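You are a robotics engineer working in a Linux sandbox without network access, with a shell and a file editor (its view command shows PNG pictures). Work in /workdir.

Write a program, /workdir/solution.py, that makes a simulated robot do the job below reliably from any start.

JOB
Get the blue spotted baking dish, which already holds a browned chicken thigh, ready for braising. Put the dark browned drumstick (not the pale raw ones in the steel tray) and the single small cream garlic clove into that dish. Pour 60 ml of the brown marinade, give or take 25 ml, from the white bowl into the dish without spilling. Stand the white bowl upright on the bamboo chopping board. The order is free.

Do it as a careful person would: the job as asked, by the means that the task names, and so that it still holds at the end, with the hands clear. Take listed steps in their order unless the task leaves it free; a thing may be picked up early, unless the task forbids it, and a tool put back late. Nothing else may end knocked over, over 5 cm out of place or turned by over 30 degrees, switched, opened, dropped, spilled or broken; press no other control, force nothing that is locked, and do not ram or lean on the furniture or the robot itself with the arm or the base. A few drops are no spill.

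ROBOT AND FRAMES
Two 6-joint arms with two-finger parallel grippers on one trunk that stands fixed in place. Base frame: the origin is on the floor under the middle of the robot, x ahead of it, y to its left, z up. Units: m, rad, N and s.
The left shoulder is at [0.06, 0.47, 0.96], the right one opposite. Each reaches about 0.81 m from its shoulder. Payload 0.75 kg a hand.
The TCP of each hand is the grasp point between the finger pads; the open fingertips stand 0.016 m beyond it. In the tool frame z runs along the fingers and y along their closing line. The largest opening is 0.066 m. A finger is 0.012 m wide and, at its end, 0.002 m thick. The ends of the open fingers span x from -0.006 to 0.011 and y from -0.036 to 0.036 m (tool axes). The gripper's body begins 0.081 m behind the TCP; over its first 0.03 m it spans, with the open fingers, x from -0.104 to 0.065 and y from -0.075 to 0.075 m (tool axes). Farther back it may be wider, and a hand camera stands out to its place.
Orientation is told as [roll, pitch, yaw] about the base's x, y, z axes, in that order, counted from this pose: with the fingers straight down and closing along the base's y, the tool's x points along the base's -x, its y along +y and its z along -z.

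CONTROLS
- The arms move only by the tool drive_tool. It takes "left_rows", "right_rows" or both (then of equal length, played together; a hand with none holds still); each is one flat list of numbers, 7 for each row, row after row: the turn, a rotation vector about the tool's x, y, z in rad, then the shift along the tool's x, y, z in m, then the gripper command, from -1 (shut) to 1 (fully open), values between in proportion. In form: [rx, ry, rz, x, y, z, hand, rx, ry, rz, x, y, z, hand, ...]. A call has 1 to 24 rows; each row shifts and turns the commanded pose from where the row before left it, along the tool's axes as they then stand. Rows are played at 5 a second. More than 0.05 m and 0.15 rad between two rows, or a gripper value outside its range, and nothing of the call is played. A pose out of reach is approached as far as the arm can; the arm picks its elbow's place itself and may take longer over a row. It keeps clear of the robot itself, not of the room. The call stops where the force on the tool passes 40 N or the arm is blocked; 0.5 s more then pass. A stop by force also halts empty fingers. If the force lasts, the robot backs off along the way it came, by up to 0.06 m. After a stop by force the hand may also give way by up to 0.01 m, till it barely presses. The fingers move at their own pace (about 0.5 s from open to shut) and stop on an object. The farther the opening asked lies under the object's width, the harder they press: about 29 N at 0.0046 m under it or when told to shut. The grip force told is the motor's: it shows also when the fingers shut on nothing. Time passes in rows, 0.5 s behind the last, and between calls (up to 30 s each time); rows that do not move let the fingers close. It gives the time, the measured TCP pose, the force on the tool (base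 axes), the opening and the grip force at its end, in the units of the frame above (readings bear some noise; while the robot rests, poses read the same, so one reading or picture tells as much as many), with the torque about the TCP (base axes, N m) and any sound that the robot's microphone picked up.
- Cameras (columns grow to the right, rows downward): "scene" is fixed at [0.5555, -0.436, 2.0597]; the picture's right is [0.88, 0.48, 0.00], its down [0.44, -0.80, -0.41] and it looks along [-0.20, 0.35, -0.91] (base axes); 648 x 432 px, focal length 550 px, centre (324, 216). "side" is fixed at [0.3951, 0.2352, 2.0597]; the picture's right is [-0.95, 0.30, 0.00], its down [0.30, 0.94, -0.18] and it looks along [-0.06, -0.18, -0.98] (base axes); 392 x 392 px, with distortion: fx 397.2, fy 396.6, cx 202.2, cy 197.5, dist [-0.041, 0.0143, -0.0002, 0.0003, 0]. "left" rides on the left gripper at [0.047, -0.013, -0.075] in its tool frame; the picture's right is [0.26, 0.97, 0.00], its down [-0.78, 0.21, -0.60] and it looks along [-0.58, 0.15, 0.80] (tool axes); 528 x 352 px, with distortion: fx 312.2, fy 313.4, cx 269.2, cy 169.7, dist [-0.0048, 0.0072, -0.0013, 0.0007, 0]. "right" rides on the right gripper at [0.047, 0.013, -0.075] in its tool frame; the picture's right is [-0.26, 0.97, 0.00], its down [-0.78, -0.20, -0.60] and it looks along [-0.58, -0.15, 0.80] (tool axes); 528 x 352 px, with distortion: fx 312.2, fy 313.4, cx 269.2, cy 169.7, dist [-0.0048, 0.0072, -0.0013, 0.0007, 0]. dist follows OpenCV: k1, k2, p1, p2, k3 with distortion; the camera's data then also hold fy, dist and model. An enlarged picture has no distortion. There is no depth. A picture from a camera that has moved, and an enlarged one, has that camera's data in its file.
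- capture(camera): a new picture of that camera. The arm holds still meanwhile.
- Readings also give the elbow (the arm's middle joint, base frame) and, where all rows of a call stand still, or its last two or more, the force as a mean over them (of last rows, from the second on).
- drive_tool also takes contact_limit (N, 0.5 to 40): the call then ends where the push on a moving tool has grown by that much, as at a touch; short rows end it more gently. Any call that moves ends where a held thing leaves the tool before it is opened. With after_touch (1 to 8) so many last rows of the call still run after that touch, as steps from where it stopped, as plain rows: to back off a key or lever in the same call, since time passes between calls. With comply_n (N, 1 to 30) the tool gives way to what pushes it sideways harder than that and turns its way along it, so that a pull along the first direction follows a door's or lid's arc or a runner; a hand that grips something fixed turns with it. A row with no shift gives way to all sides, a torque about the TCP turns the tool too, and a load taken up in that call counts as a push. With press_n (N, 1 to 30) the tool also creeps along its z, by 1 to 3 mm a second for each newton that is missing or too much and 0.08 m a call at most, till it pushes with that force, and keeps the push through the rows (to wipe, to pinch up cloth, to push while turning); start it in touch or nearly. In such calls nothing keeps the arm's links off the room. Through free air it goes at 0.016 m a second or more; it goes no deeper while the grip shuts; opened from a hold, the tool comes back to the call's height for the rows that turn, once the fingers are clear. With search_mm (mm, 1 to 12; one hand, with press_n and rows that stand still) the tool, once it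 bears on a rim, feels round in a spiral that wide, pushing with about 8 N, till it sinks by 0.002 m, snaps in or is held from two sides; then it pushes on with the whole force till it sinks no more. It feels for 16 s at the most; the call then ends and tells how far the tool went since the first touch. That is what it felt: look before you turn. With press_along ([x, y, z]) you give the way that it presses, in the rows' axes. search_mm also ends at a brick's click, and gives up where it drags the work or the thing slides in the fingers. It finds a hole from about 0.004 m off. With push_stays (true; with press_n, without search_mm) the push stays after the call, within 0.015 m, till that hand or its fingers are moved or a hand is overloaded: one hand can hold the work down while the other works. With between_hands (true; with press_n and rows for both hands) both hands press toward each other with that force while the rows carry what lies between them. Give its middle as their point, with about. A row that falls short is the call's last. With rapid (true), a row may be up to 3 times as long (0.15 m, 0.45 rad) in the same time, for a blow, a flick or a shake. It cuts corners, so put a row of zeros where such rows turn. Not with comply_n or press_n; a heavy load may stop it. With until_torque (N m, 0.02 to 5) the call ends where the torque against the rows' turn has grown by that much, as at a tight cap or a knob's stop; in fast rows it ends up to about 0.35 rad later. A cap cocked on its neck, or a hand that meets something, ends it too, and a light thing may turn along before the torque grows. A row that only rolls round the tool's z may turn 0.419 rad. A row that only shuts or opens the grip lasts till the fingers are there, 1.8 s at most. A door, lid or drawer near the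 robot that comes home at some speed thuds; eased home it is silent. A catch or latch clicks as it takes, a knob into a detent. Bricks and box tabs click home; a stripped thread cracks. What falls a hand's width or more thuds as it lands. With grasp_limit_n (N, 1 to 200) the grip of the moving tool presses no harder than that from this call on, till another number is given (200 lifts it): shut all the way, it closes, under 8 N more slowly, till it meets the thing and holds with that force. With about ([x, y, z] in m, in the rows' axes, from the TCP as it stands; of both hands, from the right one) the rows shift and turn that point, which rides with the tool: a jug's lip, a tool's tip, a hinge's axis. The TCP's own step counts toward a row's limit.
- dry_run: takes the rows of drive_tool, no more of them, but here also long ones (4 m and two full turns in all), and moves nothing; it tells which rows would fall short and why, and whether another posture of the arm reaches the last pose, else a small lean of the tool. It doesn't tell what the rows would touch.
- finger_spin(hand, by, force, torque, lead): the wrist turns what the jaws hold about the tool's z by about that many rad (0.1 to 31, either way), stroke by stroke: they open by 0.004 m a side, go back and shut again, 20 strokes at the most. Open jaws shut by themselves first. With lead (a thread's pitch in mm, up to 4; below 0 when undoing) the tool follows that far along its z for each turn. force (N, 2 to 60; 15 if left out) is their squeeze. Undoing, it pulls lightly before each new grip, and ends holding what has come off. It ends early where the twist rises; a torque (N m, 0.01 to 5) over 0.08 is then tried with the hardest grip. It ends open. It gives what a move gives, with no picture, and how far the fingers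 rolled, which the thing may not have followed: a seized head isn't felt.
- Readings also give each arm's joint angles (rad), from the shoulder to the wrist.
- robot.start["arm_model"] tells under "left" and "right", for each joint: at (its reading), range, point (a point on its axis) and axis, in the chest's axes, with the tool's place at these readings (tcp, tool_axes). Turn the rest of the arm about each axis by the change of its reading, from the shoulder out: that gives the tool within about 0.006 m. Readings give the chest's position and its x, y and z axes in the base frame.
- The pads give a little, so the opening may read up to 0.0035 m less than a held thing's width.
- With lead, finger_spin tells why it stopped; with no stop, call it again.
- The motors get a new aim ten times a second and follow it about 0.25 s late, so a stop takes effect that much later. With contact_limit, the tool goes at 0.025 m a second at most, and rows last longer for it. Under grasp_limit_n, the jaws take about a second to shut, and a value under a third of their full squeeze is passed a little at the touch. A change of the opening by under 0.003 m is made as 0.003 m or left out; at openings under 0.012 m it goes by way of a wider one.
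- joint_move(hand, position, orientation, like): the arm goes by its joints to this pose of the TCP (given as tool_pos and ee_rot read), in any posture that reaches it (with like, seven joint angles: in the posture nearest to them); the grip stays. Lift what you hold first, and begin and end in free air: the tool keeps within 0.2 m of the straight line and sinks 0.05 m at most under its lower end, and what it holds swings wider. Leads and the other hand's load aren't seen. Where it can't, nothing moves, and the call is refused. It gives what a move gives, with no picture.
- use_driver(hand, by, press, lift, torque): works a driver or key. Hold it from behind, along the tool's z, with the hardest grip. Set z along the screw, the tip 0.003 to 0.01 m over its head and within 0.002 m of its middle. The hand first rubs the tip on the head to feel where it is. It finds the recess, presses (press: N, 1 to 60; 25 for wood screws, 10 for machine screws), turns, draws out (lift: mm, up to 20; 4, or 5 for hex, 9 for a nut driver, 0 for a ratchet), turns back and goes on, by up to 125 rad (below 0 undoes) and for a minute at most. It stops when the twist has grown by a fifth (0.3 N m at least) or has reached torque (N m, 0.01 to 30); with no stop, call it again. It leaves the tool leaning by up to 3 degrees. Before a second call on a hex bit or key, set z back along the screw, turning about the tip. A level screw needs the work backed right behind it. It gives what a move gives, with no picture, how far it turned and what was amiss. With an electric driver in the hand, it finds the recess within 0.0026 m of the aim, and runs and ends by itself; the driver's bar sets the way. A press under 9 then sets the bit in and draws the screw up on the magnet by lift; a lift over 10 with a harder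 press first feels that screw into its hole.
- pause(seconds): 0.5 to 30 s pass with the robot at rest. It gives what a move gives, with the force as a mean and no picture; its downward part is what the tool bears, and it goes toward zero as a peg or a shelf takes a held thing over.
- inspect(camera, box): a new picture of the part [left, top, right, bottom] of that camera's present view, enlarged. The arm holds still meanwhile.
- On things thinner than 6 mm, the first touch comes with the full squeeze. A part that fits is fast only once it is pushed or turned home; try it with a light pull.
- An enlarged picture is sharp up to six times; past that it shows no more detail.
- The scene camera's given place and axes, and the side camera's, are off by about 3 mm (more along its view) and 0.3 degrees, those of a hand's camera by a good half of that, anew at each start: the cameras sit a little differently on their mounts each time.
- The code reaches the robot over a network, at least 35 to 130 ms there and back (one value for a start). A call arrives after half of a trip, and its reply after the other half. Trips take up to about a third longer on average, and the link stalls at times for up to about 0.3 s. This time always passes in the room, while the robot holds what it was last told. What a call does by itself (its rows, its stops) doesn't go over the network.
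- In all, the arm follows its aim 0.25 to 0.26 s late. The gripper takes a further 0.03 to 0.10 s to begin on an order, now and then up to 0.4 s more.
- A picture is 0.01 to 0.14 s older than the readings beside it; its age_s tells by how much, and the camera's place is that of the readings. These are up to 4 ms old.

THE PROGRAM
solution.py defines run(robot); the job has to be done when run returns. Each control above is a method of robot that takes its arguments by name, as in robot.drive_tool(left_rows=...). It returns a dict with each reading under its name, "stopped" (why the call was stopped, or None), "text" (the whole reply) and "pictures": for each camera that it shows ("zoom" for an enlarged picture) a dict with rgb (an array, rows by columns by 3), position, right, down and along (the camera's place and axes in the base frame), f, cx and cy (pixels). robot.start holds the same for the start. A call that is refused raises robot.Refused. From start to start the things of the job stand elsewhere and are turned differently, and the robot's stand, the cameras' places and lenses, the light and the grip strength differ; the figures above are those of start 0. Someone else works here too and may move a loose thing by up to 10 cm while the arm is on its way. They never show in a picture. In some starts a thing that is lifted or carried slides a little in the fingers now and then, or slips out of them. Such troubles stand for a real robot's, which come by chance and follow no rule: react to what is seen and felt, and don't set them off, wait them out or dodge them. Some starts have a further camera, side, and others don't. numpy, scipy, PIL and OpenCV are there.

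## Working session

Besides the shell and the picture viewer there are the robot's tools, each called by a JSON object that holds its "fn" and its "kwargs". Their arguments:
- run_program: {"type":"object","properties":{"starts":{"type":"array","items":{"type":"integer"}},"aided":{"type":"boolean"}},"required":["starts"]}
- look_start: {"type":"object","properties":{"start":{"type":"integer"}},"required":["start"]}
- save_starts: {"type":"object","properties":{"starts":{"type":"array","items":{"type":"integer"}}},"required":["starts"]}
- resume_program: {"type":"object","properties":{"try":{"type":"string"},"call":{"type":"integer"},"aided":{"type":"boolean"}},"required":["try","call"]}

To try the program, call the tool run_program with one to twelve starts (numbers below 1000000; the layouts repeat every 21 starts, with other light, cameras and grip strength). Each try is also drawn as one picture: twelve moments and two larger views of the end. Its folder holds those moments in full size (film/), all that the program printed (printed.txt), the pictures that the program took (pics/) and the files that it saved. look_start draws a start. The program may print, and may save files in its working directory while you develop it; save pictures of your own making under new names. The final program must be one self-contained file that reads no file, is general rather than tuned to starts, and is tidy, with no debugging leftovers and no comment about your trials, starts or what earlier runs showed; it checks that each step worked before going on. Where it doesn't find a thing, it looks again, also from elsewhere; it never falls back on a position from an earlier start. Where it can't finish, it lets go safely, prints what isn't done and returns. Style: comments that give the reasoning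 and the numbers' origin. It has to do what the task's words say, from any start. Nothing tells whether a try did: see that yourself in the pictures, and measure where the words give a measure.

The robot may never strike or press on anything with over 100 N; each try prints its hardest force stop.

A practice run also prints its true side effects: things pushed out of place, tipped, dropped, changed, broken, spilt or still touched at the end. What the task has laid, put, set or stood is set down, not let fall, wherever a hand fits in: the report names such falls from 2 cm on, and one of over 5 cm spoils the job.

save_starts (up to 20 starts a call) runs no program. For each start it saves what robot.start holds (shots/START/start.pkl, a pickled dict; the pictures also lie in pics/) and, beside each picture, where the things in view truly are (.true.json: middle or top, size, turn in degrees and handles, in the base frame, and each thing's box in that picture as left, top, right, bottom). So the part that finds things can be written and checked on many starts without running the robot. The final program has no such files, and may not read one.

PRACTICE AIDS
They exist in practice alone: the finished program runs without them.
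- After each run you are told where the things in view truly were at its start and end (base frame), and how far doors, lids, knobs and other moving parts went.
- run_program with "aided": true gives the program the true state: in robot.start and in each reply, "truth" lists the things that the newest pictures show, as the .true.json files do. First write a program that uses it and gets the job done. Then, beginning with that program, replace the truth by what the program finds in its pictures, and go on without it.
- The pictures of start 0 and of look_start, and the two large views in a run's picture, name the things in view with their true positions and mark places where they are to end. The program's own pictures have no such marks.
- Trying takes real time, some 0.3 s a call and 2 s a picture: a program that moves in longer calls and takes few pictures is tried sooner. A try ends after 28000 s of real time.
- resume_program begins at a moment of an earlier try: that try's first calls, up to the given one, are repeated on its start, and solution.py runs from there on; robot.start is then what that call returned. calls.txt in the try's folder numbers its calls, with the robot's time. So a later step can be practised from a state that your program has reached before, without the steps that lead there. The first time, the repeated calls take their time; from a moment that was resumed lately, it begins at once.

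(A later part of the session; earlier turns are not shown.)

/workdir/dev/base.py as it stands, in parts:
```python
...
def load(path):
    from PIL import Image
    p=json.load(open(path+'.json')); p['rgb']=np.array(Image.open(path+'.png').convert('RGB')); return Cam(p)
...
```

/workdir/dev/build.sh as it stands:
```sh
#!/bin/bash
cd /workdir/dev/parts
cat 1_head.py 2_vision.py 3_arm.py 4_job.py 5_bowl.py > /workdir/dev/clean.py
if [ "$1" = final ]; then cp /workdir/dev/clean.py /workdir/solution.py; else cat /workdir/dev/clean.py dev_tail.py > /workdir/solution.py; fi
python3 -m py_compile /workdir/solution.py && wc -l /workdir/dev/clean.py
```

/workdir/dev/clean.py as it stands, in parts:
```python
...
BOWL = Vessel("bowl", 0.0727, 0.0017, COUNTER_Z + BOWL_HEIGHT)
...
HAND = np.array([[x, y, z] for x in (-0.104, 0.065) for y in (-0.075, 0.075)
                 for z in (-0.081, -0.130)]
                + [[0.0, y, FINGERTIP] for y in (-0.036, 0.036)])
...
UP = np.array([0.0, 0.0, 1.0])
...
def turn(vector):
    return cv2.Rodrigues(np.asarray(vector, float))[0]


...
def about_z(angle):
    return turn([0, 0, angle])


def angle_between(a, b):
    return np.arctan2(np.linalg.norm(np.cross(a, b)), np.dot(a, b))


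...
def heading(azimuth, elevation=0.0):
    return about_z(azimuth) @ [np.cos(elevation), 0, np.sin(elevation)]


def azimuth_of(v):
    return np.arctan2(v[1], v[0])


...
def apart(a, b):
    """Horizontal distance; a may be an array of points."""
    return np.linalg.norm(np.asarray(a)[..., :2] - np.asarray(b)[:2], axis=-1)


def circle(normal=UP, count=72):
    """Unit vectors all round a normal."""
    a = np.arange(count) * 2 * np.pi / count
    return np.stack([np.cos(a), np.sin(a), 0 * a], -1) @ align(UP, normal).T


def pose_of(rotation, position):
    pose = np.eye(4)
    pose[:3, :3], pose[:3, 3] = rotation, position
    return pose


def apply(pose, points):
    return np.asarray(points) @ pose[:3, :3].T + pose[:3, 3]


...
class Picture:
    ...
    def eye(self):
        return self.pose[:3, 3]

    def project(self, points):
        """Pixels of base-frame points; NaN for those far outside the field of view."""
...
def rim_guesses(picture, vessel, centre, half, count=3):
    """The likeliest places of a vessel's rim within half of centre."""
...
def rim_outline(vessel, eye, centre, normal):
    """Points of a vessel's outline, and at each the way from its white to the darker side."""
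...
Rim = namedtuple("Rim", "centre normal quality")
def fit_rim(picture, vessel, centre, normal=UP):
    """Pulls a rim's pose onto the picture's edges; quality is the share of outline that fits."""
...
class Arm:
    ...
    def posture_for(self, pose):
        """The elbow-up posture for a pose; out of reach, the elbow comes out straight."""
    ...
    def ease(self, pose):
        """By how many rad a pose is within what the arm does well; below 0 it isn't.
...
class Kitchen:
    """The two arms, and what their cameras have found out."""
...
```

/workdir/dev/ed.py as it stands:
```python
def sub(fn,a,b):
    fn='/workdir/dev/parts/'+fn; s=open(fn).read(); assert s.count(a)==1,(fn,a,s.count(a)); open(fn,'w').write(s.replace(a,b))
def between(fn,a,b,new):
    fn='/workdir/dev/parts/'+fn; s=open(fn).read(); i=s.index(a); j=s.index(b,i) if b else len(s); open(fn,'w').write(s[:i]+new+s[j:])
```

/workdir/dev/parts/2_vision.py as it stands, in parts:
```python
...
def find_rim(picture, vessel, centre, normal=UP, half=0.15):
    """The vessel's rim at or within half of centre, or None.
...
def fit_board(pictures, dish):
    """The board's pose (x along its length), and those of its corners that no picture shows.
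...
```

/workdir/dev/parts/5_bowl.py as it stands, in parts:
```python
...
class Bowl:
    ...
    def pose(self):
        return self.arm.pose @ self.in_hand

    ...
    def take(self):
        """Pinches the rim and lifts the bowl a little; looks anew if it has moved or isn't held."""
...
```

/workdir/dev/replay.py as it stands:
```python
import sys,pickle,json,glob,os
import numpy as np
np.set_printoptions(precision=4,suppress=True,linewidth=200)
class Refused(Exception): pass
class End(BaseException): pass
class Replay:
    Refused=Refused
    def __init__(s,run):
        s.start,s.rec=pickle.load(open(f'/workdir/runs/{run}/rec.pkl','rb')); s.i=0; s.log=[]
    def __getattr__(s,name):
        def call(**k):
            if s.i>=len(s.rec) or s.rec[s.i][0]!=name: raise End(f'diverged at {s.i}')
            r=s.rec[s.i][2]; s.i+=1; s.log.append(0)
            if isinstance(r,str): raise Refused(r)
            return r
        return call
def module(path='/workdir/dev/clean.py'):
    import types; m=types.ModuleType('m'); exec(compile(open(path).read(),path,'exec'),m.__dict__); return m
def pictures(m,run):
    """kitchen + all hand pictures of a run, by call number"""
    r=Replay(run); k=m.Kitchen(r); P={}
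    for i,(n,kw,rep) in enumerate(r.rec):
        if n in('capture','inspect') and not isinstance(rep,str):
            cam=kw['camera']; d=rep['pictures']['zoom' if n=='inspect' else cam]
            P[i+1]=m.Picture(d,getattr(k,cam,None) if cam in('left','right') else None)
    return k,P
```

```bash
cd /workdir; tail -60 runs/008_start4/solution.py | cut -c1-220; cat runs/008_start4/log.txt | head -30 | cut -c1-200; cd dev; python3 -c "
from replay import *
import glob,json,collections
for s in range(21):
    d=json.load(open(glob.glob(f'/workdir/shots/{s}/**/*scene*.true.json',recursive=True)[0]))
    t={x['name']:x for x in d['things']}
    g=lambda n:(t[n]['centre'][:2],t[n]['yaw']) if n in t else None
    print(s,g('spotted baking dish'),g('browned chicken drumstick'),g('garlic clove'),g('marinade bowl'),t.get('chopping board',{}).get('top'))
"
```

```text
import sys; sys.path.insert(0,'/workdir/dev')
from base import *
def run(robot):
    quiet()
    sh={'r':robot.start}; L=Arm(robot,'left',sh); R=Arm(robot,'right',sh)
    cl,cr=[Chain(robot.start['arm_model'][s],np.array(robot.start['chest position'])) for s in('left','right')]
    ml,mr=mount(robot,'left'),mount(robot,'right')
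    T={t['name']:t for t in robot.start['truth']}
    dish=np.array(T['spotted baking dish']['centre']); bowl=np.array(T['marinade bowl']['centre']); bowl[2]=.968
    cams={c:Cam(robot.start['pictures'][c]) for c in('scene','side')}
    def look(X,h=.1,right=True):
        for c in cams: zoom(robot,c,cams[c],X,h+.03)
        if right:
            c=Cam(robot.start['pictures']['right']); c.pos=R.p+R.R@mr.pos; c.R=R.R@mr.R; zoom(robot,'right',c,X,h)
    look(bowl-[0,0,.03],.06,False)
    g,G=grip2(np.radians(13),np.radians(55),.005)
    for d in (sph(180,85),sph(150,55)):
        _,p,Q,c=plan_view(cl,ml,bowl,[d],.28,(245,215),cl.ik(L.p,L.R),1.06); jumpc(L,cl,p,Q); c=shot(robot,'left'); zoom(robot,'left',c,bowl,.11)
    az=np.arctan2(bowl[1]-.47,bowl[0]-.06)-.1; B=Rz(az)
    P,Q=bowl+B@g,B@G
    up=B@np.array([-.5,.22,.97])
    jumpc(L,cl,P+up*.08,Q); L.hand(.5); L.line(P+up*.035,Q); settle(L,P+up*.035,Q)
    L.line(P,Q,v=.01); settle(L,P,Q); L.show('at')
    L.hand(-1,4); L.show('shut'); look(bowl,.08,False)
    L.line(P+UP*.12,Q,v=.012,smooth=True); L.show('lift'); settle(L,P+UP*.12,Q); L.show('lift'); look(bowl+UP*.1,.09,False)
    lipb=Rz(np.radians(-130))@[.075,0,0]
    lip=np.array([dish[0]+.02,dish[1]+.01,1.025]); az=np.arctan2(lip[1]-.47,lip[0]-.06)+np.radians(30)
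    def at(th,dz):
        B=Rz(az)@rotv(np.cross(UP,unit(lipb))*np.radians(th)); c=lip+UP*dz-B@lipb
        return c+B@g,B@G,c
    X=at(35,0)[2]-UP*.02; a=np.degrees(az)-130
    _,p,Q,c=plan_view(cr,mr,X,[sph(a+k,e) for e in(50,42) for k in(15,30,45,60)],.30,(293,215),cr.ik(R.p,R.R),1.1); print('view',p,c,unit(p+Q@mr.pos-X),a); jumpc(R,cr,p,Q)
    p,Q,c=at(0,.05); L.line(p,Q,v=.025,w=.06,smooth=True); L.show('over'); settle(L,p,Q); L.show('over'); look(c-UP*.03)
    for th in (20,30,34,38,42,46):
        p,Q,c=at(th,.05*max(0,1-th/35)); L.line(p,Q,v=.01,w=.03,smooth=True); L.show(f'tilt {th} {p-L.p} {vrot(Q@L.R.T)}'); look(c-UP*.03)
        if th>=38: robot.pause(seconds=3); look(c-UP*.03)
    p,Q,c=at(0,.05); L.line(p,Q,v=.02,w=.1,smooth=True); L.show('back'); look(c-UP*.03); look(dish,.1,False)
at left p [0.5309 0.3225 0.9515] rpy [-0.372 -0.921 -0.246] w 0.05 0.0 F [-12.0, -0.2, 0.0] T [0.15, -0.04, 0.37] q [ 0.119  0.168  2.054  1.503  0.473 -1.583]
shut left p [0.5313 0.3216 0.9519] rpy [-0.363 -0.928 -0.262] w 0.0095 32.9 F [-10.6, -0.3, 2.3] T [0.41, 0.02, 0.24] q [ 0.119  0.169  2.053  1.508  0.476 -1.597]
lift left p [0.5354 0.3245 1.0452] rpy [-0.374 -0.878 -0.244] w 0.0056 32.8 F [2.2, -0.6, -14.5] T [0.22, -0.46, 0.27] q [ 0.112  0.04   1.847  0.902  0.621 -0.895]
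lift left p [0.5313 0.3222 1.0735] rpy [-0.383 -0.925 -0.232] w 0.0056 33.2 F [3.0, 0.2, -13.0] T [0.18, -0.14, 0.0] q [ 0.119 -0.01   1.834  0.892  0.625 -0.866]
view [ 0.4123 -0.1355  1.2125] [0.4217 0.1979 1.3137 1.1553 1.0755 1.0357] [-0.4836 -0.4235  0.766 ] -153.79054318281393
over left p [0.5719 0.0061 1.0794] rpy [-0.36  -0.944 -0.126] w 0.0056 33.3 F [-19.8, 21.9, -13.0] T [0.02, -0.31, -0.17] q [ 0.792  0.648  0.84  -0.304  0.702  0.613]
over left p [0.5687 0.0038 1.0521] rpy [-0.379 -0.917 -0.11 ] w 0.0056 32.6 F [10.0, -11.5, 1.4] T [0.56, 0.14, 0.13] q [ 0.794  0.648  0.918 -0.304  0.641  0.648]
tilt 20 [-0.0032  0.0011  0.019 ] [-0.0144 -0.0199 -0.0137] left p [0.5702 0.0033 1.0577] rpy [ 0.121 -1.155 -0.534] w 0.0055 33.7 F [17.6, -21.7, -3.8] T [0.33, 0.13, 0.24] q [ 0.857  0.625  1.047 -0
tilt 30 [-0.0014 -0.0018  0.0022] [-0.0075  0.0003  0.0035] left p [0.5619 0.003  1.0821] rpy [ 0.597 -1.235 -0.998] w 0.0055 33.4 F [18.1, -22.8, -5.1] T [0.32, 0.07, 0.42] q [ 0.888  0.581  1.129 -1
tilt 34 [ 0.0012  0.0017 -0.0019] [0.0046 0.0015 0.0012] left p [ 0.5558 -0.0022  1.0888] rpy [ 0.799 -1.248 -1.187] w 0.0055 32.8 F [10.5, -12.2, -7.0] T [0.09, 0.08, -0.31] q [ 0.909  0.579  1.141 -
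tilt 38 [-0.0006  0.0007  0.0007] [0.0029 0.0004 0.0078] left p [ 0.5535 -0.0032  1.0928] rpy [ 1.01  -1.234 -1.393] w 0.0055 32.8 F [18.4, -21.6, -6.9] T [0.14, 0.14, -0.32] q [ 0.918  0.578  1.164 -
tilt 42 [ 0.0009  0.0001 -0.0018] [-0.0003  0.0039 -0.0019] left p [ 0.5475 -0.0049  1.103 ] rpy [ 1.211 -1.206 -1.572] w 0.0055 33.4 F [16.4, -20.4, -5.6] T [0.1, 0.15, -0.31] q [ 0.937  0.571  1.175
tilt 46 [ 0.0001 -0.0008 -0.0025] [ 0.0027 -0.0013 -0.0032] left p [ 0.5433 -0.0064  1.1111] rpy [ 1.36  -1.174 -1.709] w 0.0055 33.0 F [17.2, -20.1, -5.0] T [0.1, 0.26, -0.34] q [ 0.948  0.567  1.185
back left p [0.5645 0.0098 1.086 ] rpy [-0.419 -0.953 -0.084] w 0.0055 33.4 F [-19.9, 20.1, -11.5] T [0.06, -0.44, -0.09] q [ 0.791  0.59   0.929 -0.297  0.641  0.632]
0 ([0.45, 0.0], -105.0) ([0.58, -0.191], -90.0) ([0.42, -0.2], -90.0) ([0.407, 0.343], 171.0) [0.51, -0.03, 0.918]
1 ([0.45, 0.0], -105.0) ([0.58, -0.191], -90.0) ([0.42, -0.2], -90.0) ([0.446, 0.365], 77.0) [0.51, -0.03, 0.918]
2 ([0.4, 0.0], -105.0) ([0.53, -0.191], -90.0) ([0.37, -0.2], -90.0) ([0.392, 0.309], -83.0) [0.46, -0.03, 0.918]
3 ([0.45, -0.05], -105.0) ([0.58, -0.241], -90.0) ([0.42, -0.25], -90.0) ([0.5, 0.363], -77.0) [0.51, -0.08, 0.918]
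4 ([0.45, -0.1], -105.0) ([0.58, -0.291], -90.0) ([0.42, -0.3], -90.0) ([0.492, 0.265], 73.0) [0.51, -0.13, 0.918]
5 ([0.4, 0.0], -105.0) ([0.53, -0.191], -90.0) ([0.37, -0.2], -90.0) ([0.366, 0.344], -134.0) [0.46, -0.03, 0.918]
6 ([0.4, -0.1], -105.0) ([0.53, -0.291], -90.0) ([0.37, -0.3], -90.0) ([0.455, 0.277], -74.0) [0.46, -0.13, 0.918]
7 ([0.4, 0.0], -105.0) ([0.53, -0.191], -90.0) ([0.37, -0.2], -90.0) ([0.445, 0.349], -67.0) [0.46, -0.03, 0.918]
8 ([0.4, -0.1], -105.0) ([0.53, -0.291], -90.0) ([0.37, -0.3], -90.0) ([0.373, 0.33], -51.0) [0.46, -0.13, 0.918]
9 ([0.4, 0.0], -105.0) ([0.53, -0.191], -90.0) ([0.37, -0.2], -90.0) ([0.458, 0.39], 88.0) [0.46, -0.03, 0.918]
10 ([0.4, -0.1], -105.0) ([0.53, -0.291], -90.0) ([0.37, -0.3], -90.0) ([0.419, 0.292], 41.0) [0.46, -0.13, 0.918]
11 ([0.45, -0.05], -105.0) ([0.58, -0.241], -90.0) ([0.42, -0.25], -90.0) ([0.404, 0.346], 11.0) [0.51, -0.08, 0.918]
12 ([0.45, -0.05], -105.0) ([0.58, -0.241], -90.0) ([0.42, -0.25], -90.0) ([0.456, 0.375], -125.0) [0.51, -0.08, 0.918]
13 ([0.4, -0.1], -105.0) ([0.53, -0.291], -90.0) ([0.37, -0.3], -90.0) ([0.373, 0.232], 164.0) [0.46, -0.13, 0.918]
14 ([0.45, -0.05], -105.0) ([0.58, -0.241], -90.0) ([0.42, -0.25], -90.0) ([0.486, 0.337], -84.0) [0.51, -0.08, 0.918]
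15 ([0.45, 0.0], -105.0) ([0.58, -0.191], -90.0) ([0.42, -0.2], -90.0) ([0.414, 0.412], 76.0) [0.51, -0.03, 0.918]
16 ([0.45, -0.05], -105.0) ([0.58, -0.241], -90.0) ([0.42, -0.25], -90.0) ([0.445, 0.303], -14.0) [0.51, -0.08, 0.918]
17 ([0.45, -0.05], -105.0) ([0.58, -0.241], -90.0) ([0.42, -0.25], -90.0) ([0.402, 0.325], -8.0) [0.51, -0.08, 0.918]
18 ([0.4, -0.05], -105.0) ([0.53, -0.241], -90.0) ([0.37, -0.25], -90.0) ([0.393, 0.362], 66.0) [0.46, -0.08, 0.918]
19 ([0.4, -0.05], -105.0) ([0.53, -0.241], -90.0) ([0.37, -0.25], -90.0) ([0.427, 0.307], -4.0) [0.46, -0.08, 0.918]
20 ([0.4, 0.0], -105.0) ([0.53, -0.191], -90.0) ([0.37, -0.2], -90.0) ([0.354, 0.308], -167.0) [0.46, -0.03, 0.918]
```

```bash
cd /workdir/dev; cat > t11.py <<'E'
from replay import *
import cv2
m=module(); run='010_start0'; k,P=pictures(m,run); r=Replay(run)
k.right.offsets=np.radians([-.1,0,.2,.7,-1.5,2.2]); k.left.offsets=np.radians([0,0,.2,.1,-.7,.4])
out=[]
for i,(n,kw,rep) in enumerate(r.rec):
    if not isinstance(rep,str) and 'left_width' in rep: k.left.take(rep)
    if i+1 in (88,93,97):
        p=P[i+1]; im=np.ascontiguousarray(np.clip(p.rgb,0,255).astype(np.uint8)); T=k.left.pose; w=k.left.width/2
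        print(im.shape, m.apply(np.linalg.inv(T),p.eye))
        def line(a,b,c):
            q=p.project(m.apply(T,[a,b]))
            if np.isfinite(q).all(): cv2.line(im,tuple(q[0].astype(int)),tuple(q[1].astype(int)),c,1,cv2.LINE_AA)
        y=-w
        for x in (-.04,-.02,0,.02,.04): line([x,y,.016],[x,y,-.084],(255,0,0) if x>0 else (0,255,0) if x==0 else (0,0,255))
        for z in (.016,-.004,-.024,-.044,-.064,-.084): line([-.04,y,z],[.04,y,z],(255,255,0))
        out.append(cv2.resize(im,(int(im.shape[1]*640/im.shape[0]),640)))
cv2.imwrite('m1.png',np.hstack(out)[...,::-1])
E
python3 t11.py
```

```text
(354, 528, 3) [-0.2161 -0.4672 -0.1026]
(354, 528, 3) [-0.3763 -0.5674  0.0579]
(352, 528, 3) [-0.1376 -0.3241 -0.1759]
```

View /workdir/dev/m1.png

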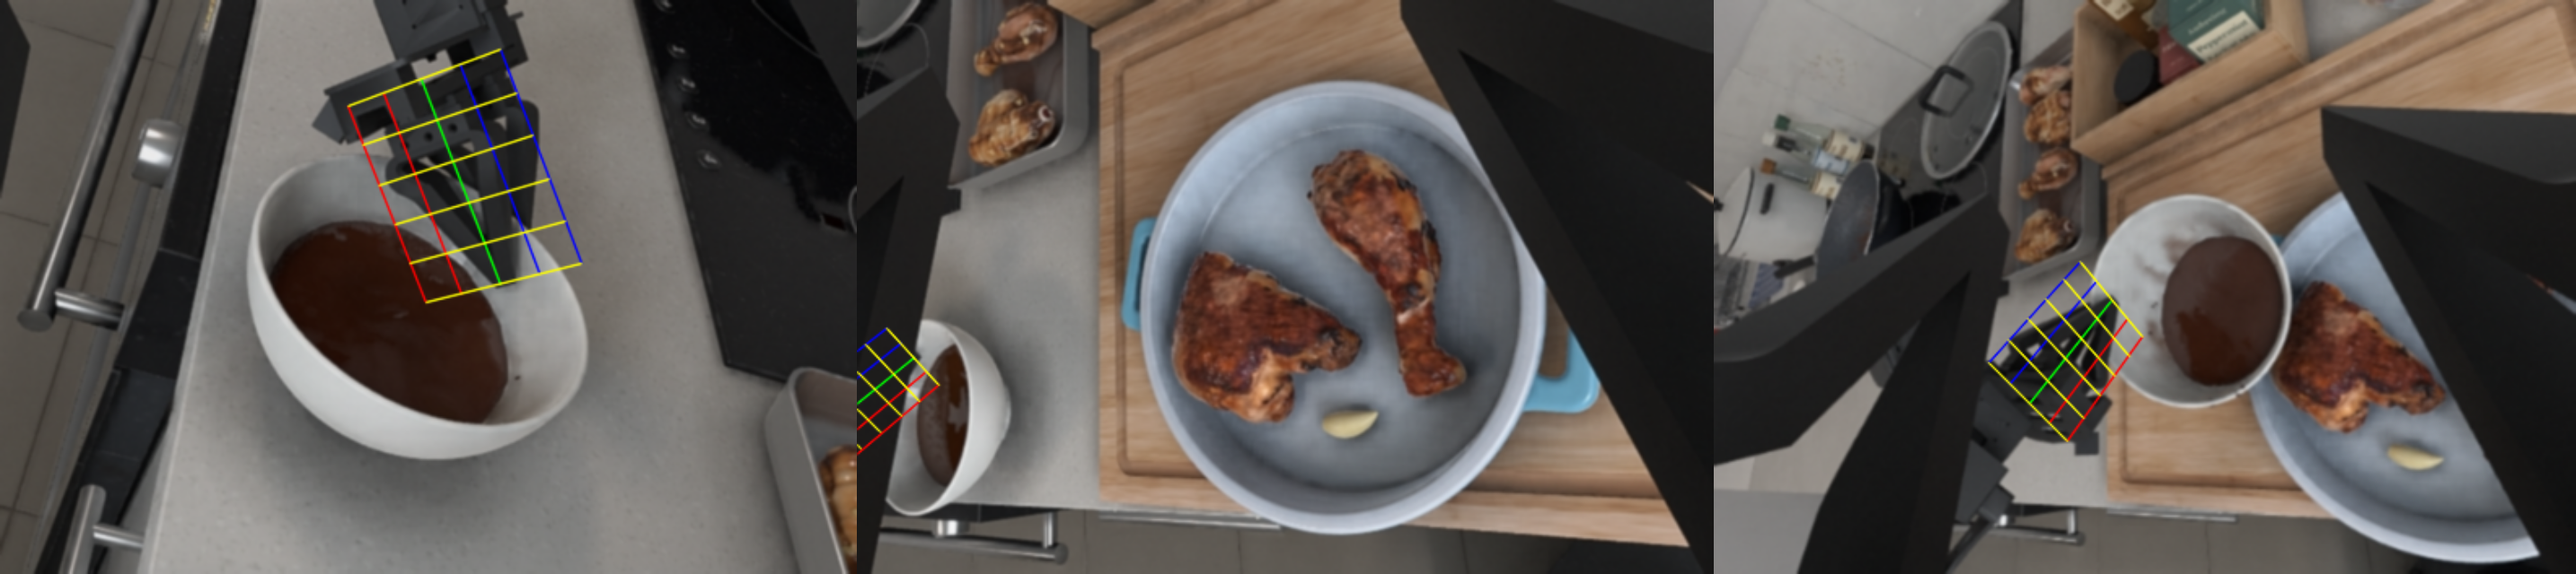

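```bash
cd /workdir/dev; cat > g1.py <<'E'
from replay import *
from scipy.optimize import minimize
m=module(); r=Replay('010_start0'); k=m.Kitchen(r); L=k.left
zs=np.linspace(.016,-.046,125); face=np.array([[s*(.006+(.016-z)*.40),0,z] for z in zs for s in(-1,1)])
def grip(lean,below,s,t):
    o=np.array([0,np.cos(below),-np.sin(below)]); a=m.turn(-lean*o)@[0,-np.sin(below),-np.cos(below)]; x=np.cross(o,a)
    return m.pose_of(np.c_[x,o,a],m.BOWL_CENTRE*m.UP+m.BOWL.radius*o+s*a+t*x)
def gap(G):
    o=G[:3,1]; c=m.BOWL_CENTRE*m.UP; P=m.apply(G,face)-c; lat=P-np.outer(P@o,o); rho=np.linalg.norm(lat,axis=1)
    h=np.sqrt(np.maximum(m.BOWL_INSIDE**2-rho**2,0)); w=(lat+np.outer(h,o)+c)[:,2]
    inner=h[w<-.0005].min(); 
    H=np.sqrt(np.maximum(m.BOWL_OUTSIDE**2-rho**2,0)); W=(lat+np.outer(H,o)+c)[:,2]
    tl=m.apply(np.linalg.inv(G),c+o*m.BOWL.radius); inside=abs(tl[0])<.006+(.016-tl[2])*.4 and tl[2]<.016
    outer=m.BOWL_OUTSIDE if inside else H[W<0].max(); oc=(c+o*outer) if inside else (lat+np.outer(H,o)+c)[np.argmax(np.where(W<0,H,0))]
    return outer-inner,(outer+inner)/2,-oc[2],-w.min()
if __name__=='__main__':
  for lean in (0,15,25,30,35,40,45,55):
    for D in (.022,.027,.032):
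        best=None
        for b in np.radians(np.arange(8,26,1.)):
          for t in np.arange(-.02,.005,.002):
            ss=np.arange(-.015,.02,.001); d=[gap(grip(np.radians(lean),b,s,t))[3] for s in ss[::17]]; s=np.interp(D,d,ss[::17])
            g=gap(grip(np.radians(lean),b,s,t))
            if abs(g[3]-D)<.001 and (best is None or g[0]<best[0][0]): best=(g,np.degrees(b),s,t)
        g,b,s,t=best; G=grip(np.radians(lean),np.radians(b),s,t); W=G[:3,3]-.2*G[:3,2]
        print(lean,D,'gap %.4f mid %.4f lever %.4f'%g[:3],'below %.0f s %.4f t %.4f'%(b,s,t),'wrist h %.3f z %.3f'%(np.hypot(*W[:2]),W[2]),'body z %.3f'%m.apply(G,m.HAND[:-2])[:,2].min())
  print(gap(grip(np.radians(55),np.radians(13),.005,0)))
E
python3 g1.py
```

```text
0 0.022 gap 0.0061 mid 0.0715 lever 0.0082 below 9 s -0.0010 t -0.0000 wrist h 0.103 z 0.191 body z 0.061
0 0.027 gap 0.0068 mid 0.0711 lever 0.0107 below 11 s 0.0019 t -0.0000 wrist h 0.109 z 0.184 body z 0.053
0 0.032 gap 0.0077 mid 0.0706 lever 0.0133 below 13 s 0.0051 t -0.0000 wrist h 0.115 z 0.177 body z 0.044
15 0.022 gap 0.0063 mid 0.0713 lever 0.0094 below 10 s -0.0022 t -0.0040 wrist h 0.116 z 0.184 body z 0.041
15 0.027 gap 0.0072 mid 0.0709 lever 0.0120 below 12 s 0.0008 t -0.0040 wrist h 0.121 z 0.178 body z 0.033
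15 0.032 gap 0.0082 mid 0.0704 lever 0.0133 below 13 s 0.0053 t -0.0040 wrist h 0.123 z 0.171 body z 0.026
25 0.022 gap 0.0068 mid 0.0711 lever 0.0107 below 11 s -0.0020 t -0.0060 wrist h 0.133 z 0.172 body z 0.025
25 0.027 gap 0.0079 mid 0.0705 lever 0.0120 below 12 s 0.0025 t -0.0060 wrist h 0.134 z 0.166 body z 0.018
25 0.032 gap 0.0094 mid 0.0698 lever 0.0133 below 13 s 0.0075 t -0.0060 wrist h 0.134 z 0.160 body z 0.011Traceback (most recent call last):
  File "/workdir/dev/g1.py", line 22, in <module>
    ss=np.arange(-.015,.02,.001); d=[gap(grip(np.radians(lean),b,s,t))[3] for s in ss[::17]]; s=np.interp(D,d,ss[::17])
                                     ~~~^^^^^^^^^^^^^^^^^^^^^^^^^^^^^^
  File "/workdir/dev/g1.py", line 11, in gap
    inner=h[w<-.0005].min();
    return umr_minimum(a, axis, None, out, keepdims, initial, where)
ValueError: zero-size array to reduction operation minimum which has no identity
```

```bash
cd /workdir/dev; sed -i 's/inner=h\[w<-.0005\].min(); /if not (w<-.002).any(): return 1,0,0,0\n    inner=h[w<-.0005].min()/; s/for lean in (0,15,25,30,35,40,45,55)/for lean in (30,35,40,45,55)/' g1.py; python3 g1.py; cat > g2.py <<'E'
from g1 import *
for lean,b,s,t in ((25,17,-.001,-.006),(35,17,0,-.008),(40,17,0,-.010),(45,16,0,-.012),(55,13,.005,0)):
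    G=grip(np.radians(lean),np.radians(b),s,t); Gi=G
    print(lean,np.round(gap(G),4))
    def best(centre,lifts):
        ah=m.azimuth_of(centre-L.shoulder)
        o=[(min(L.ease(m.pose_of(m.about_z(y),centre+l*m.UP)@G) for l in lifts),y) for y in ah+np.arange(-1,1.51,.05)]
        e,y=max(o,key=lambda x:min(x[0],.3)-.01*abs(x[1]-ah)); return '%.2f yaw %.2f %s'%(e,y-ah,L.posture_for(m.pose_of(m.about_z(y),centre)@G).round(2))
    for c in ((.354,.308),(.5,.363),(.414,.412)): print('  take',c,best(np.r_[c,.968],(0,.12)))
    for d in ((.4,0),(.45,-.05),(.45,-.1)):
        print('  stand',d,best(np.r_[np.add(d,(.15,.13)),.986],(0,.06)))
        ah=m.azimuth_of(np.r_[d,0]-L.shoulder); c=np.r_[d,1.06]-.02*m.heading(ah); o=[]
        for y in ah+np.arange(-.5,1.5,.1):
            for lip in (-1.6,-1.9,-2.2,-2.5,-2.8):
                way=m.heading(y+lip); T=[m.pose_of(m.turn(np.cross(m.UP,way)*tl)@m.about_z(y),c)@G for tl in(0,.35,.7,1.05)]
                o.append((min(min(map(L.ease,T)),10*(min(m.apply(x,m.HAND)[:,2].min() for x in T)-m.MEAT_TOP_Z)),y-ah,lip,L.posture_for(T[0]).round(2),L.posture_for(T[-1]).round(2)))
        print('  pour',d,'%.2f yaw %.1f lip %.1f %s %s'%max(o,key=lambda x:x[0]))
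E
python3 g2.py
```

```text
30 0.022 gap 0.0073 mid 0.0709 lever 0.0094 below 10 s 0.0000 t -0.0060 wrist h 0.139 z 0.164 body z 0.018
30 0.027 gap 0.0088 mid 0.0701 lever 0.0107 below 11 s 0.0049 t -0.0060 wrist h 0.139 z 0.158 body z 0.011
30 0.032 gap 0.0105 mid 0.0693 lever 0.0145 below 14 s 0.0086 t -0.0080 wrist h 0.143 z 0.151 body z 0.001
35 0.022 gap 0.0081 mid 0.0704 lever 0.0094 below 10 s 0.0024 t -0.0080 wrist h 0.147 z 0.155 body z 0.009
35 0.027 gap 0.0098 mid 0.0696 lever 0.0133 below 13 s 0.0064 t -0.0100 wrist h 0.149 z 0.147 body z -0.001
35 0.032 gap 0.0121 mid 0.0685 lever 0.0145 below 14 s 0.0121 t -0.0100 wrist h 0.148 z 0.141 body z -0.008
40 0.022 gap 0.0091 mid 0.0700 lever 0.0082 below 9 s 0.0056 t -0.0080 wrist h 0.153 z 0.144 body z 0.001
40 0.027 gap 0.0114 mid 0.0688 lever 0.0094 below 10 s 0.0114 t -0.0080 wrist h 0.151 z 0.138 body z -0.006
40 0.032 gap 0.0142 mid 0.0674 lever 0.0158 below 15 s 0.0152 t -0.0120 wrist h 0.154 z 0.129 body z -0.019
45 0.022 gap 0.0112 mid 0.0689 lever 0.0082 below 9 s 0.0101 t -0.0100 wrist h 0.158 z 0.132 body z -0.008
45 0.027 gap 0.0142 mid 0.0674 lever 0.0120 below 12 s 0.0154 t -0.0120 wrist h 0.158 z 0.124 body z -0.019
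45 0.032 gap 0.0143 mid 0.0674 lever 0.0158 below 15 s 0.0165 t -0.0100 wrist h 0.162 z 0.117 body z -0.028
55 0.022 gap 0.0142 mid 0.0674 lever 0.0145 below 14 s 0.0141 t -0.0140 wrist h 0.175 z 0.101 body z -0.036
55 0.027 gap 0.0142 mid 0.0674 lever 0.0208 below 19 s 0.0142 t -0.0140 wrist h 0.180 z 0.091 body z -0.048
55 0.032 gap 0.0143 mid 0.0674 lever 0.0220 below 20 s 0.0163 t -0.0100 wrist h 0.180 z 0.085 body z -0.054
(np.float64(0.02641205972387671), np.float64(0.06129397013806164), np.float64(0.013258853548617944), np.float64(0.028056861676666756))
25 [0.0103 0.0694 0.0183 0.0296]
  take (0.354, 0.308) 0.53 yaw 0.00 [-0.05  0.06  1.99 -0.58  0.88  0.71]
  take (0.5, 0.363) 0.43 yaw 0.00 [ 0.08  0.39  1.58 -0.52  0.89  0.53]
  take (0.414, 0.412) 0.52 yaw 0.00 [ 0.25  0.13  1.92 -0.57  0.87  0.67]
  stand (0.4, 0) 0.28 yaw 1.00 [-0.61  0.55  1.28  0.29  0.85 -1.2 ]
  pour (0.4, 0) 0.42 yaw 1.0 lip -2.8 [-0.94  0.38  1.27  0.25  1.02 -1.15] [-1.24  0.44  1.56  1.56  1.19 -1.84]
  stand (0.45, -0.05) -0.20 yaw 1.00 [-0.63  0.81  0.86  0.25  1.01 -1.15]
  pour (0.45, -0.05) 0.03 yaw 1.0 lip -2.8 [-0.93  0.64  0.88  0.24  1.15 -1.11] [-1.18  0.65  1.23  1.53  1.16 -1.71]
  stand (0.45, -0.1) -0.62 yaw 1.00 [-0.68  0.96  0.59  0.24  1.13 -1.12]
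  pour (0.45, -0.1) -0.31 yaw 1.0 lip -2.8 [-0.97  0.85  0.54  0.22  1.29 -1.08] [-1.2   0.79  1.    1.49  1.14 -1.6 ]
35 [0.0125 0.0683 0.0183 0.0279]
  take (0.354, 0.308) 0.38 yaw 0.00 [-0.02 -0.    2.11 -0.8   0.73  0.92]
  take (0.5, 0.363) 0.34 yaw 0.00 [ 0.09  0.33  1.72 -0.71  0.69  0.71]
  take (0.414, 0.412) 0.36 yaw 0.00 [ 0.28  0.07  2.04 -0.79  0.71  0.88]
  stand (0.4, 0) 0.30 yaw 0.80 [-0.59  0.52  1.38  0.4   0.65 -1.13]
  pour (0.4, 0) 0.49 yaw 0.9 lip -2.5 [-0.97  0.35  1.38  0.43  0.87 -1.21] [-1.25  0.47  1.49  1.57  1.26 -1.59]
  stand (0.45, -0.05) -0.03 yaw 0.85 [-0.63  0.76  0.99  0.39  0.81 -1.13]
  pour (0.45, -0.05) 0.17 yaw 0.8 lip -2.5 [-0.92  0.59  1.02  0.3   0.92 -0.99] [-1.16  0.63  1.24  1.59  1.1  -1.49]
  stand (0.45, -0.1) -0.30 yaw 0.85 [-0.69  0.89  0.76  0.36  0.9  -1.09]
  pour (0.45, -0.1) -0.11 yaw 0.8 lip -2.5 [-0.96  0.76  0.74  0.28  1.03 -0.95] [-1.19  0.77  1.    1.55  1.08 -1.38]
40 [0.0132 0.0679 0.0183 0.0257]
  take (0.354, 0.308) 0.32 yaw 0.00 [-0.01 -0.02  2.17 -0.94  0.67  1.06]
  take (0.5, 0.363) 0.34 yaw -0.10 [ 0.12  0.35  1.73 -0.87  0.69  0.93]
  take (0.414, 0.412) 0.33 yaw -0.05 [ 0.3   0.07  2.08 -0.94  0.68  1.07]
  stand (0.4, 0) 0.33 yaw 0.90 [-0.66  0.51  1.42  0.68  0.68 -1.48]
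  pour (0.4, 0) 0.44 yaw 0.9 lip -2.5 [-1.    0.33  1.42  0.57  0.83 -1.34] [-1.26  0.47  1.54  1.68  1.27 -1.67]
  stand (0.45, -0.05) 0.05 yaw 0.75 [-0.62  0.74  1.05  0.44  0.69 -1.1 ]
  pour (0.45, -0.05) 0.24 yaw 0.8 lip -2.5 [-0.94  0.56  1.09  0.43  0.85 -1.1 ] [-1.16  0.63  1.29  1.72  1.1  -1.59]
  stand (0.45, -0.1) -0.19 yaw 0.75 [-0.68  0.86  0.84  0.4   0.77 -1.04]
  pour (0.45, -0.1) -0.03 yaw 0.8 lip -2.5 [-0.98  0.73  0.82  0.4   0.94 -1.05] [-1.19  0.77  1.07  1.68  1.07 -1.49]
45 [0.0133 0.0678 0.017  0.0221]
  take (0.354, 0.308) 0.31 yaw -0.05 [ 0.01 -0.02  2.2  -1.1   0.66  1.25]
  take (0.5, 0.363) 0.31 yaw -0.15 [ 0.13  0.35  1.76 -1.02  0.66  1.12]
  take (0.414, 0.412) 0.32 yaw -0.10 [ 0.32  0.07  2.1  -1.09  0.67  1.26]
  stand (0.4, 0) 0.34 yaw 0.90 [-0.69  0.51  1.44  0.85  0.69 -1.64]
  pour (0.4, 0) 0.47 yaw 0.9 lip -2.2 [-1.03  0.33  1.45  0.72  0.82 -1.46] [-1.28  0.55  1.32  1.51  1.39 -1.28]
  stand (0.45, -0.05) 0.11 yaw 0.70 [-0.63  0.72  1.1   0.56  0.62 -1.16]
  pour (0.45, -0.05) 0.29 yaw 0.7 lip -2.5 [-0.93  0.55  1.14  0.47  0.74 -1.05] [-1.13  0.6   1.4   1.93  1.02 -1.75]
  stand (0.45, -0.1) -0.11 yaw 0.70 [-0.68  0.84  0.9   0.5   0.69 -1.09]
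  pour (0.45, -0.1) 0.04 yaw 0.7 lip -2.5 [-0.97  0.7   0.89  0.43  0.82 -0.99] [-1.15  0.72  1.19  1.88  0.97 -1.66]
55 [0.0264 0.0613 0.0133 0.0281]
  take (0.354, 0.308) 0.33 yaw -0.15 [ 0.05  0.01  2.3  -1.49  0.68  1.77]
  take (0.5, 0.363) 0.34 yaw -0.30 [ 0.16  0.39  1.82 -1.38  0.69  1.62]
  take (0.414, 0.412) 0.34 yaw -0.20 [ 0.35  0.1   2.2  -1.48  0.69  1.76]
  stand (0.4, 0) 0.30 yaw 0.80 [-0.72  0.53  1.53  1.22  0.65 -1.9 ]
  pour (0.4, 0) 0.39 yaw 0.8 lip -1.9 [-1.07  0.33  1.56  1.03  0.74 -1.66] [-1.26  0.55  1.29  1.47  1.35 -1.04]
  stand (0.45, -0.05) 0.24 yaw 0.75 [-0.7   0.73  1.2   1.05  0.64 -1.65]
  pour (0.45, -0.05) 0.33 yaw 0.8 lip -2.2 [-1.03  0.55  1.24  0.94  0.78 -1.53] [-1.18  0.7   1.22  1.76  1.21 -1.35]
  stand (0.45, -0.1) 0.08 yaw 0.55 [-0.69  0.82  1.05  0.8   0.46 -1.25]
  pour (0.45, -0.1) 0.21 yaw 0.6 lip -2.2 [-0.99  0.66  1.06  0.7   0.62 -1.15] [-1.15  0.74  1.15  1.88  0.95 -1.4 ]
```

```bash
cd /workdir/dev; cat > t12.py <<'E'
from replay import *
import cv2,time
m=module(); out=[]
for run,call,ves,c,lo,ro in (('010_start4',19,m.DISH,[.4565,-.1064,.959],[0]*6,[0,.3,.5,-2.5,-1.1,-1.9]),('010_start0',105,m.DISH,[.456,0,.959],[0]*6,[-.1,0,.2,.7,-1.5,2.2]),('010_start0',96,m.BOWL,[.468,.019,1.059],[0]*6,[-.1,0,.2,.7,-1.5,2.2])):
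    k,P=pictures(m,run); k.left.offsets=np.radians(lo); k.right.offsets=np.radians(ro); p=P[call]
    im=np.ascontiguousarray(np.clip(p.rgb,0,255).astype(np.uint8)); t=time.time()
    R=[m.fit_rim(p,ves,np.array(c)+d,m.UP) for d in [np.zeros(3)]+list(.02*np.vstack([np.eye(3),-np.eye(3)]))]+[m.fit_rim(p,ves,g) for g in m.rim_guesses(p,ves,np.array(c),.06)]
    print(time.time()-t,[round(r.quality,2) for r in R]); b=max(R,key=lambda r:r.quality); print(b)
    for rim,col in((m.Rim(np.array(c),m.UP,0),(255,0,0)),(b,(0,255,0))):
        for q in p.project(m.rim_outline(ves,p.eye,rim.centre,rim.normal)[0]): cv2.circle(im,tuple(q.astype(int)),1,col,-1)
    out.append(cv2.resize(im,(int(im.shape[1]*420/im.shape[0]),420)))
cv2.imwrite('m1.png',np.hstack(out)[...,::-1])
E
python3 t12.py
```

```text
0.20772194862365723 [np.float64(0.28), np.float64(0.18), np.float64(0.47), np.float64(0.22), np.float64(0.19), np.float64(0.22), np.float64(0.3), np.float64(0.53), np.float64(0.13), np.float64(0.2)]
Rim(centre=array([ 0.4432, -0.0726,  0.9395]), normal=array([-0.0451, -0.0368,  0.9983]), quality=np.float64(0.5333333333333333))
0.1899876594543457 [np.float64(0.22), np.float64(0.22), np.float64(0.21), np.float64(0.22), np.float64(0.22), np.float64(0.18), np.float64(0.22), np.float64(0.44), 0.0, np.float64(0.16)]
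Rim(centre=array([ 0.4412, -0.1162,  0.959 ]), normal=array([-0.0209,  0.0007,  0.9998]), quality=np.float64(0.44166666666666665))
0.22517156600952148 [np.float64(0.39), np.float64(0.31), np.float64(0.12), np.float64(0.14), np.float64(0.19), np.float64(0.43), np.float64(0.14), np.float64(0.24), np.float64(0.41), np.float64(0.34)]
Rim(centre=array([0.4809, 0.0017, 1.0437]), normal=array([-0.1182, -0.1816,  0.9762]), quality=np.float64(0.4258064516129032))
```

View /workdir/dev/m1.png

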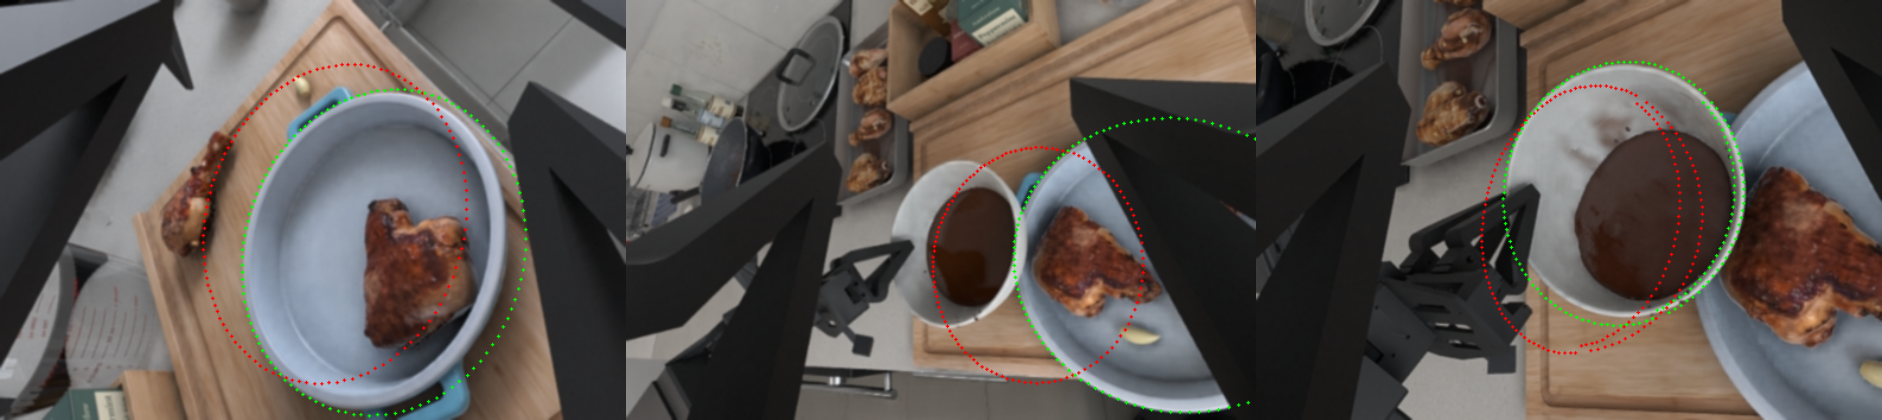

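```bash
cd /workdir/dev; python3 - <<'E'
from ed import *
between('2_vision.py','def find_rim(','def fit_board(','''def find_rim(picture, vessel, centre, normal=UP, half=0.15):
    """The vessel's rim at or within half of centre, or None.

    A true rim in full view fits along 0.75 of its outline or more, a chance one along 0.4.
    """
    def merit(rim):
        likely = abs(rim.centre[2] - centre[2]) < 0.05 and angle_between(rim.normal, normal) < 0.6
        return rim.quality * likely

    best = fit_rim(picture, vessel, centre, normal)
    if merit(best) < 0.6:
        others = [fit_rim(picture, vessel, guess, normal)
                  for guess in rim_guesses(picture, vessel, centre, half)]
        best = max([best] + others, key=merit)
    # A fit may have caught another edge on one side; a nudge sets it free.
    for shift, tilt in np.random.default_rng(0).normal(size=(30, 2, 3)):
        if merit(best) > 0.75 or merit(best) == 0:
            break
        nudged = fit_rim(picture, vessel, best.centre + 0.012 * shift, turn(0.12 * tilt) @ best.normal)
        best = max(best, nudged, key=merit)
    return best if merit(best) > 0.52 else None


''')
E
./build.sh; cat > t13.py <<'E'
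from replay import *
import cv2,time
m=module(); out=[]
for run,call,ves,c,lo,ro in (('010_start4',19,m.DISH,[.4565,-.1064,.959],[0]*6,[0,.3,.5,-2.5,-1.1,-1.9]),('010_start0',105,m.DISH,[.456,0,.959],[0]*6,[-.1,0,.2,.7,-1.5,2.2]),('010_start0',96,m.BOWL,[.468,.019,1.059],[0]*6,[-.1,0,.2,.7,-1.5,2.2]),('010_start0',97,m.BOWL,[.468,.019,1.059],[0]*6,[-.1,0,.2,.7,-1.5,2.2]),('010_start0',76,m.BOWL,[.41,.345,.968],[0]*6,[-.1,0,.2,.7,-1.5,2.2])):
    k,P=pictures(m,run); k.left.offsets=np.radians(lo); k.right.offsets=np.radians(ro); p=P[call]
    t=time.time(); print(m.find_rim(p,ves,np.array(c),m.UP,.06),time.time()-t)
# chance fits
k,P=pictures(m,'010_start0'); Q=[]
for c,p in P.items():
    if p.arm is None: continue
    a=p.pose[:3,2]
    for ves,true in ((m.DISH,[.456,0]),(m.BOWL,[.41,.345])):
        if c>86 and ves is m.BOWL: continue
        X=p.eye+a*(ves.rim_z-p.eye[2])/a[2]+[.05,.05,0]
        r=m.find_rim(p,ves,X,m.UP,.25)
        if r and m.apart(r.centre,true)>.03: print(c,ves.name,r)
E
python3 t13.py
```

```text
1398 /workdir/dev/clean.py
Rim(centre=array([ 0.4519, -0.0821,  0.9344]), normal=array([ 0.0079, -0.0786,  0.9969]), quality=np.float64(0.9333333333333333)) 0.1056210994720459
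None 0.6075441837310791
Rim(centre=array([0.485 , 0.0077, 1.03  ]), normal=array([-0.2496, -0.2771,  0.9279]), quality=np.float64(0.8928571428571429)) 0.11250472068786621
Rim(centre=array([0.4847, 0.0071, 1.0313]), normal=array([-0.2463, -0.2671,  0.9317]), quality=np.float64(0.8309859154929577)) 0.10508203506469727
Rim(centre=array([0.407 , 0.3447, 0.9668]), normal=array([-0.0035,  0.0003,  1.    ]), quality=np.float64(0.75)) 0.6374220848083496
8 bowl Rim(centre=array([ 0.4108, -0.    ,  1.0037]), normal=array([-0.103 , -0.0014,  0.9947]), quality=np.float64(0.5492957746478874))
17 bowl Rim(centre=array([ 0.4446, -0.0153,  1.0164]), normal=array([-0.0953,  0.0781,  0.9924]), quality=np.float64(0.6666666666666666))
27 dish Rim(centre=array([0.9852, 0.2511, 0.9879]), normal=array([0.0298, 0.076 , 0.9967]), quality=np.float64(0.5833333333333334))
70 bowl Rim(centre=array([ 0.4437, -0.0119,  1.0164]), normal=array([-0.1472,  0.108 ,  0.9832]), quality=np.float64(0.55))
```

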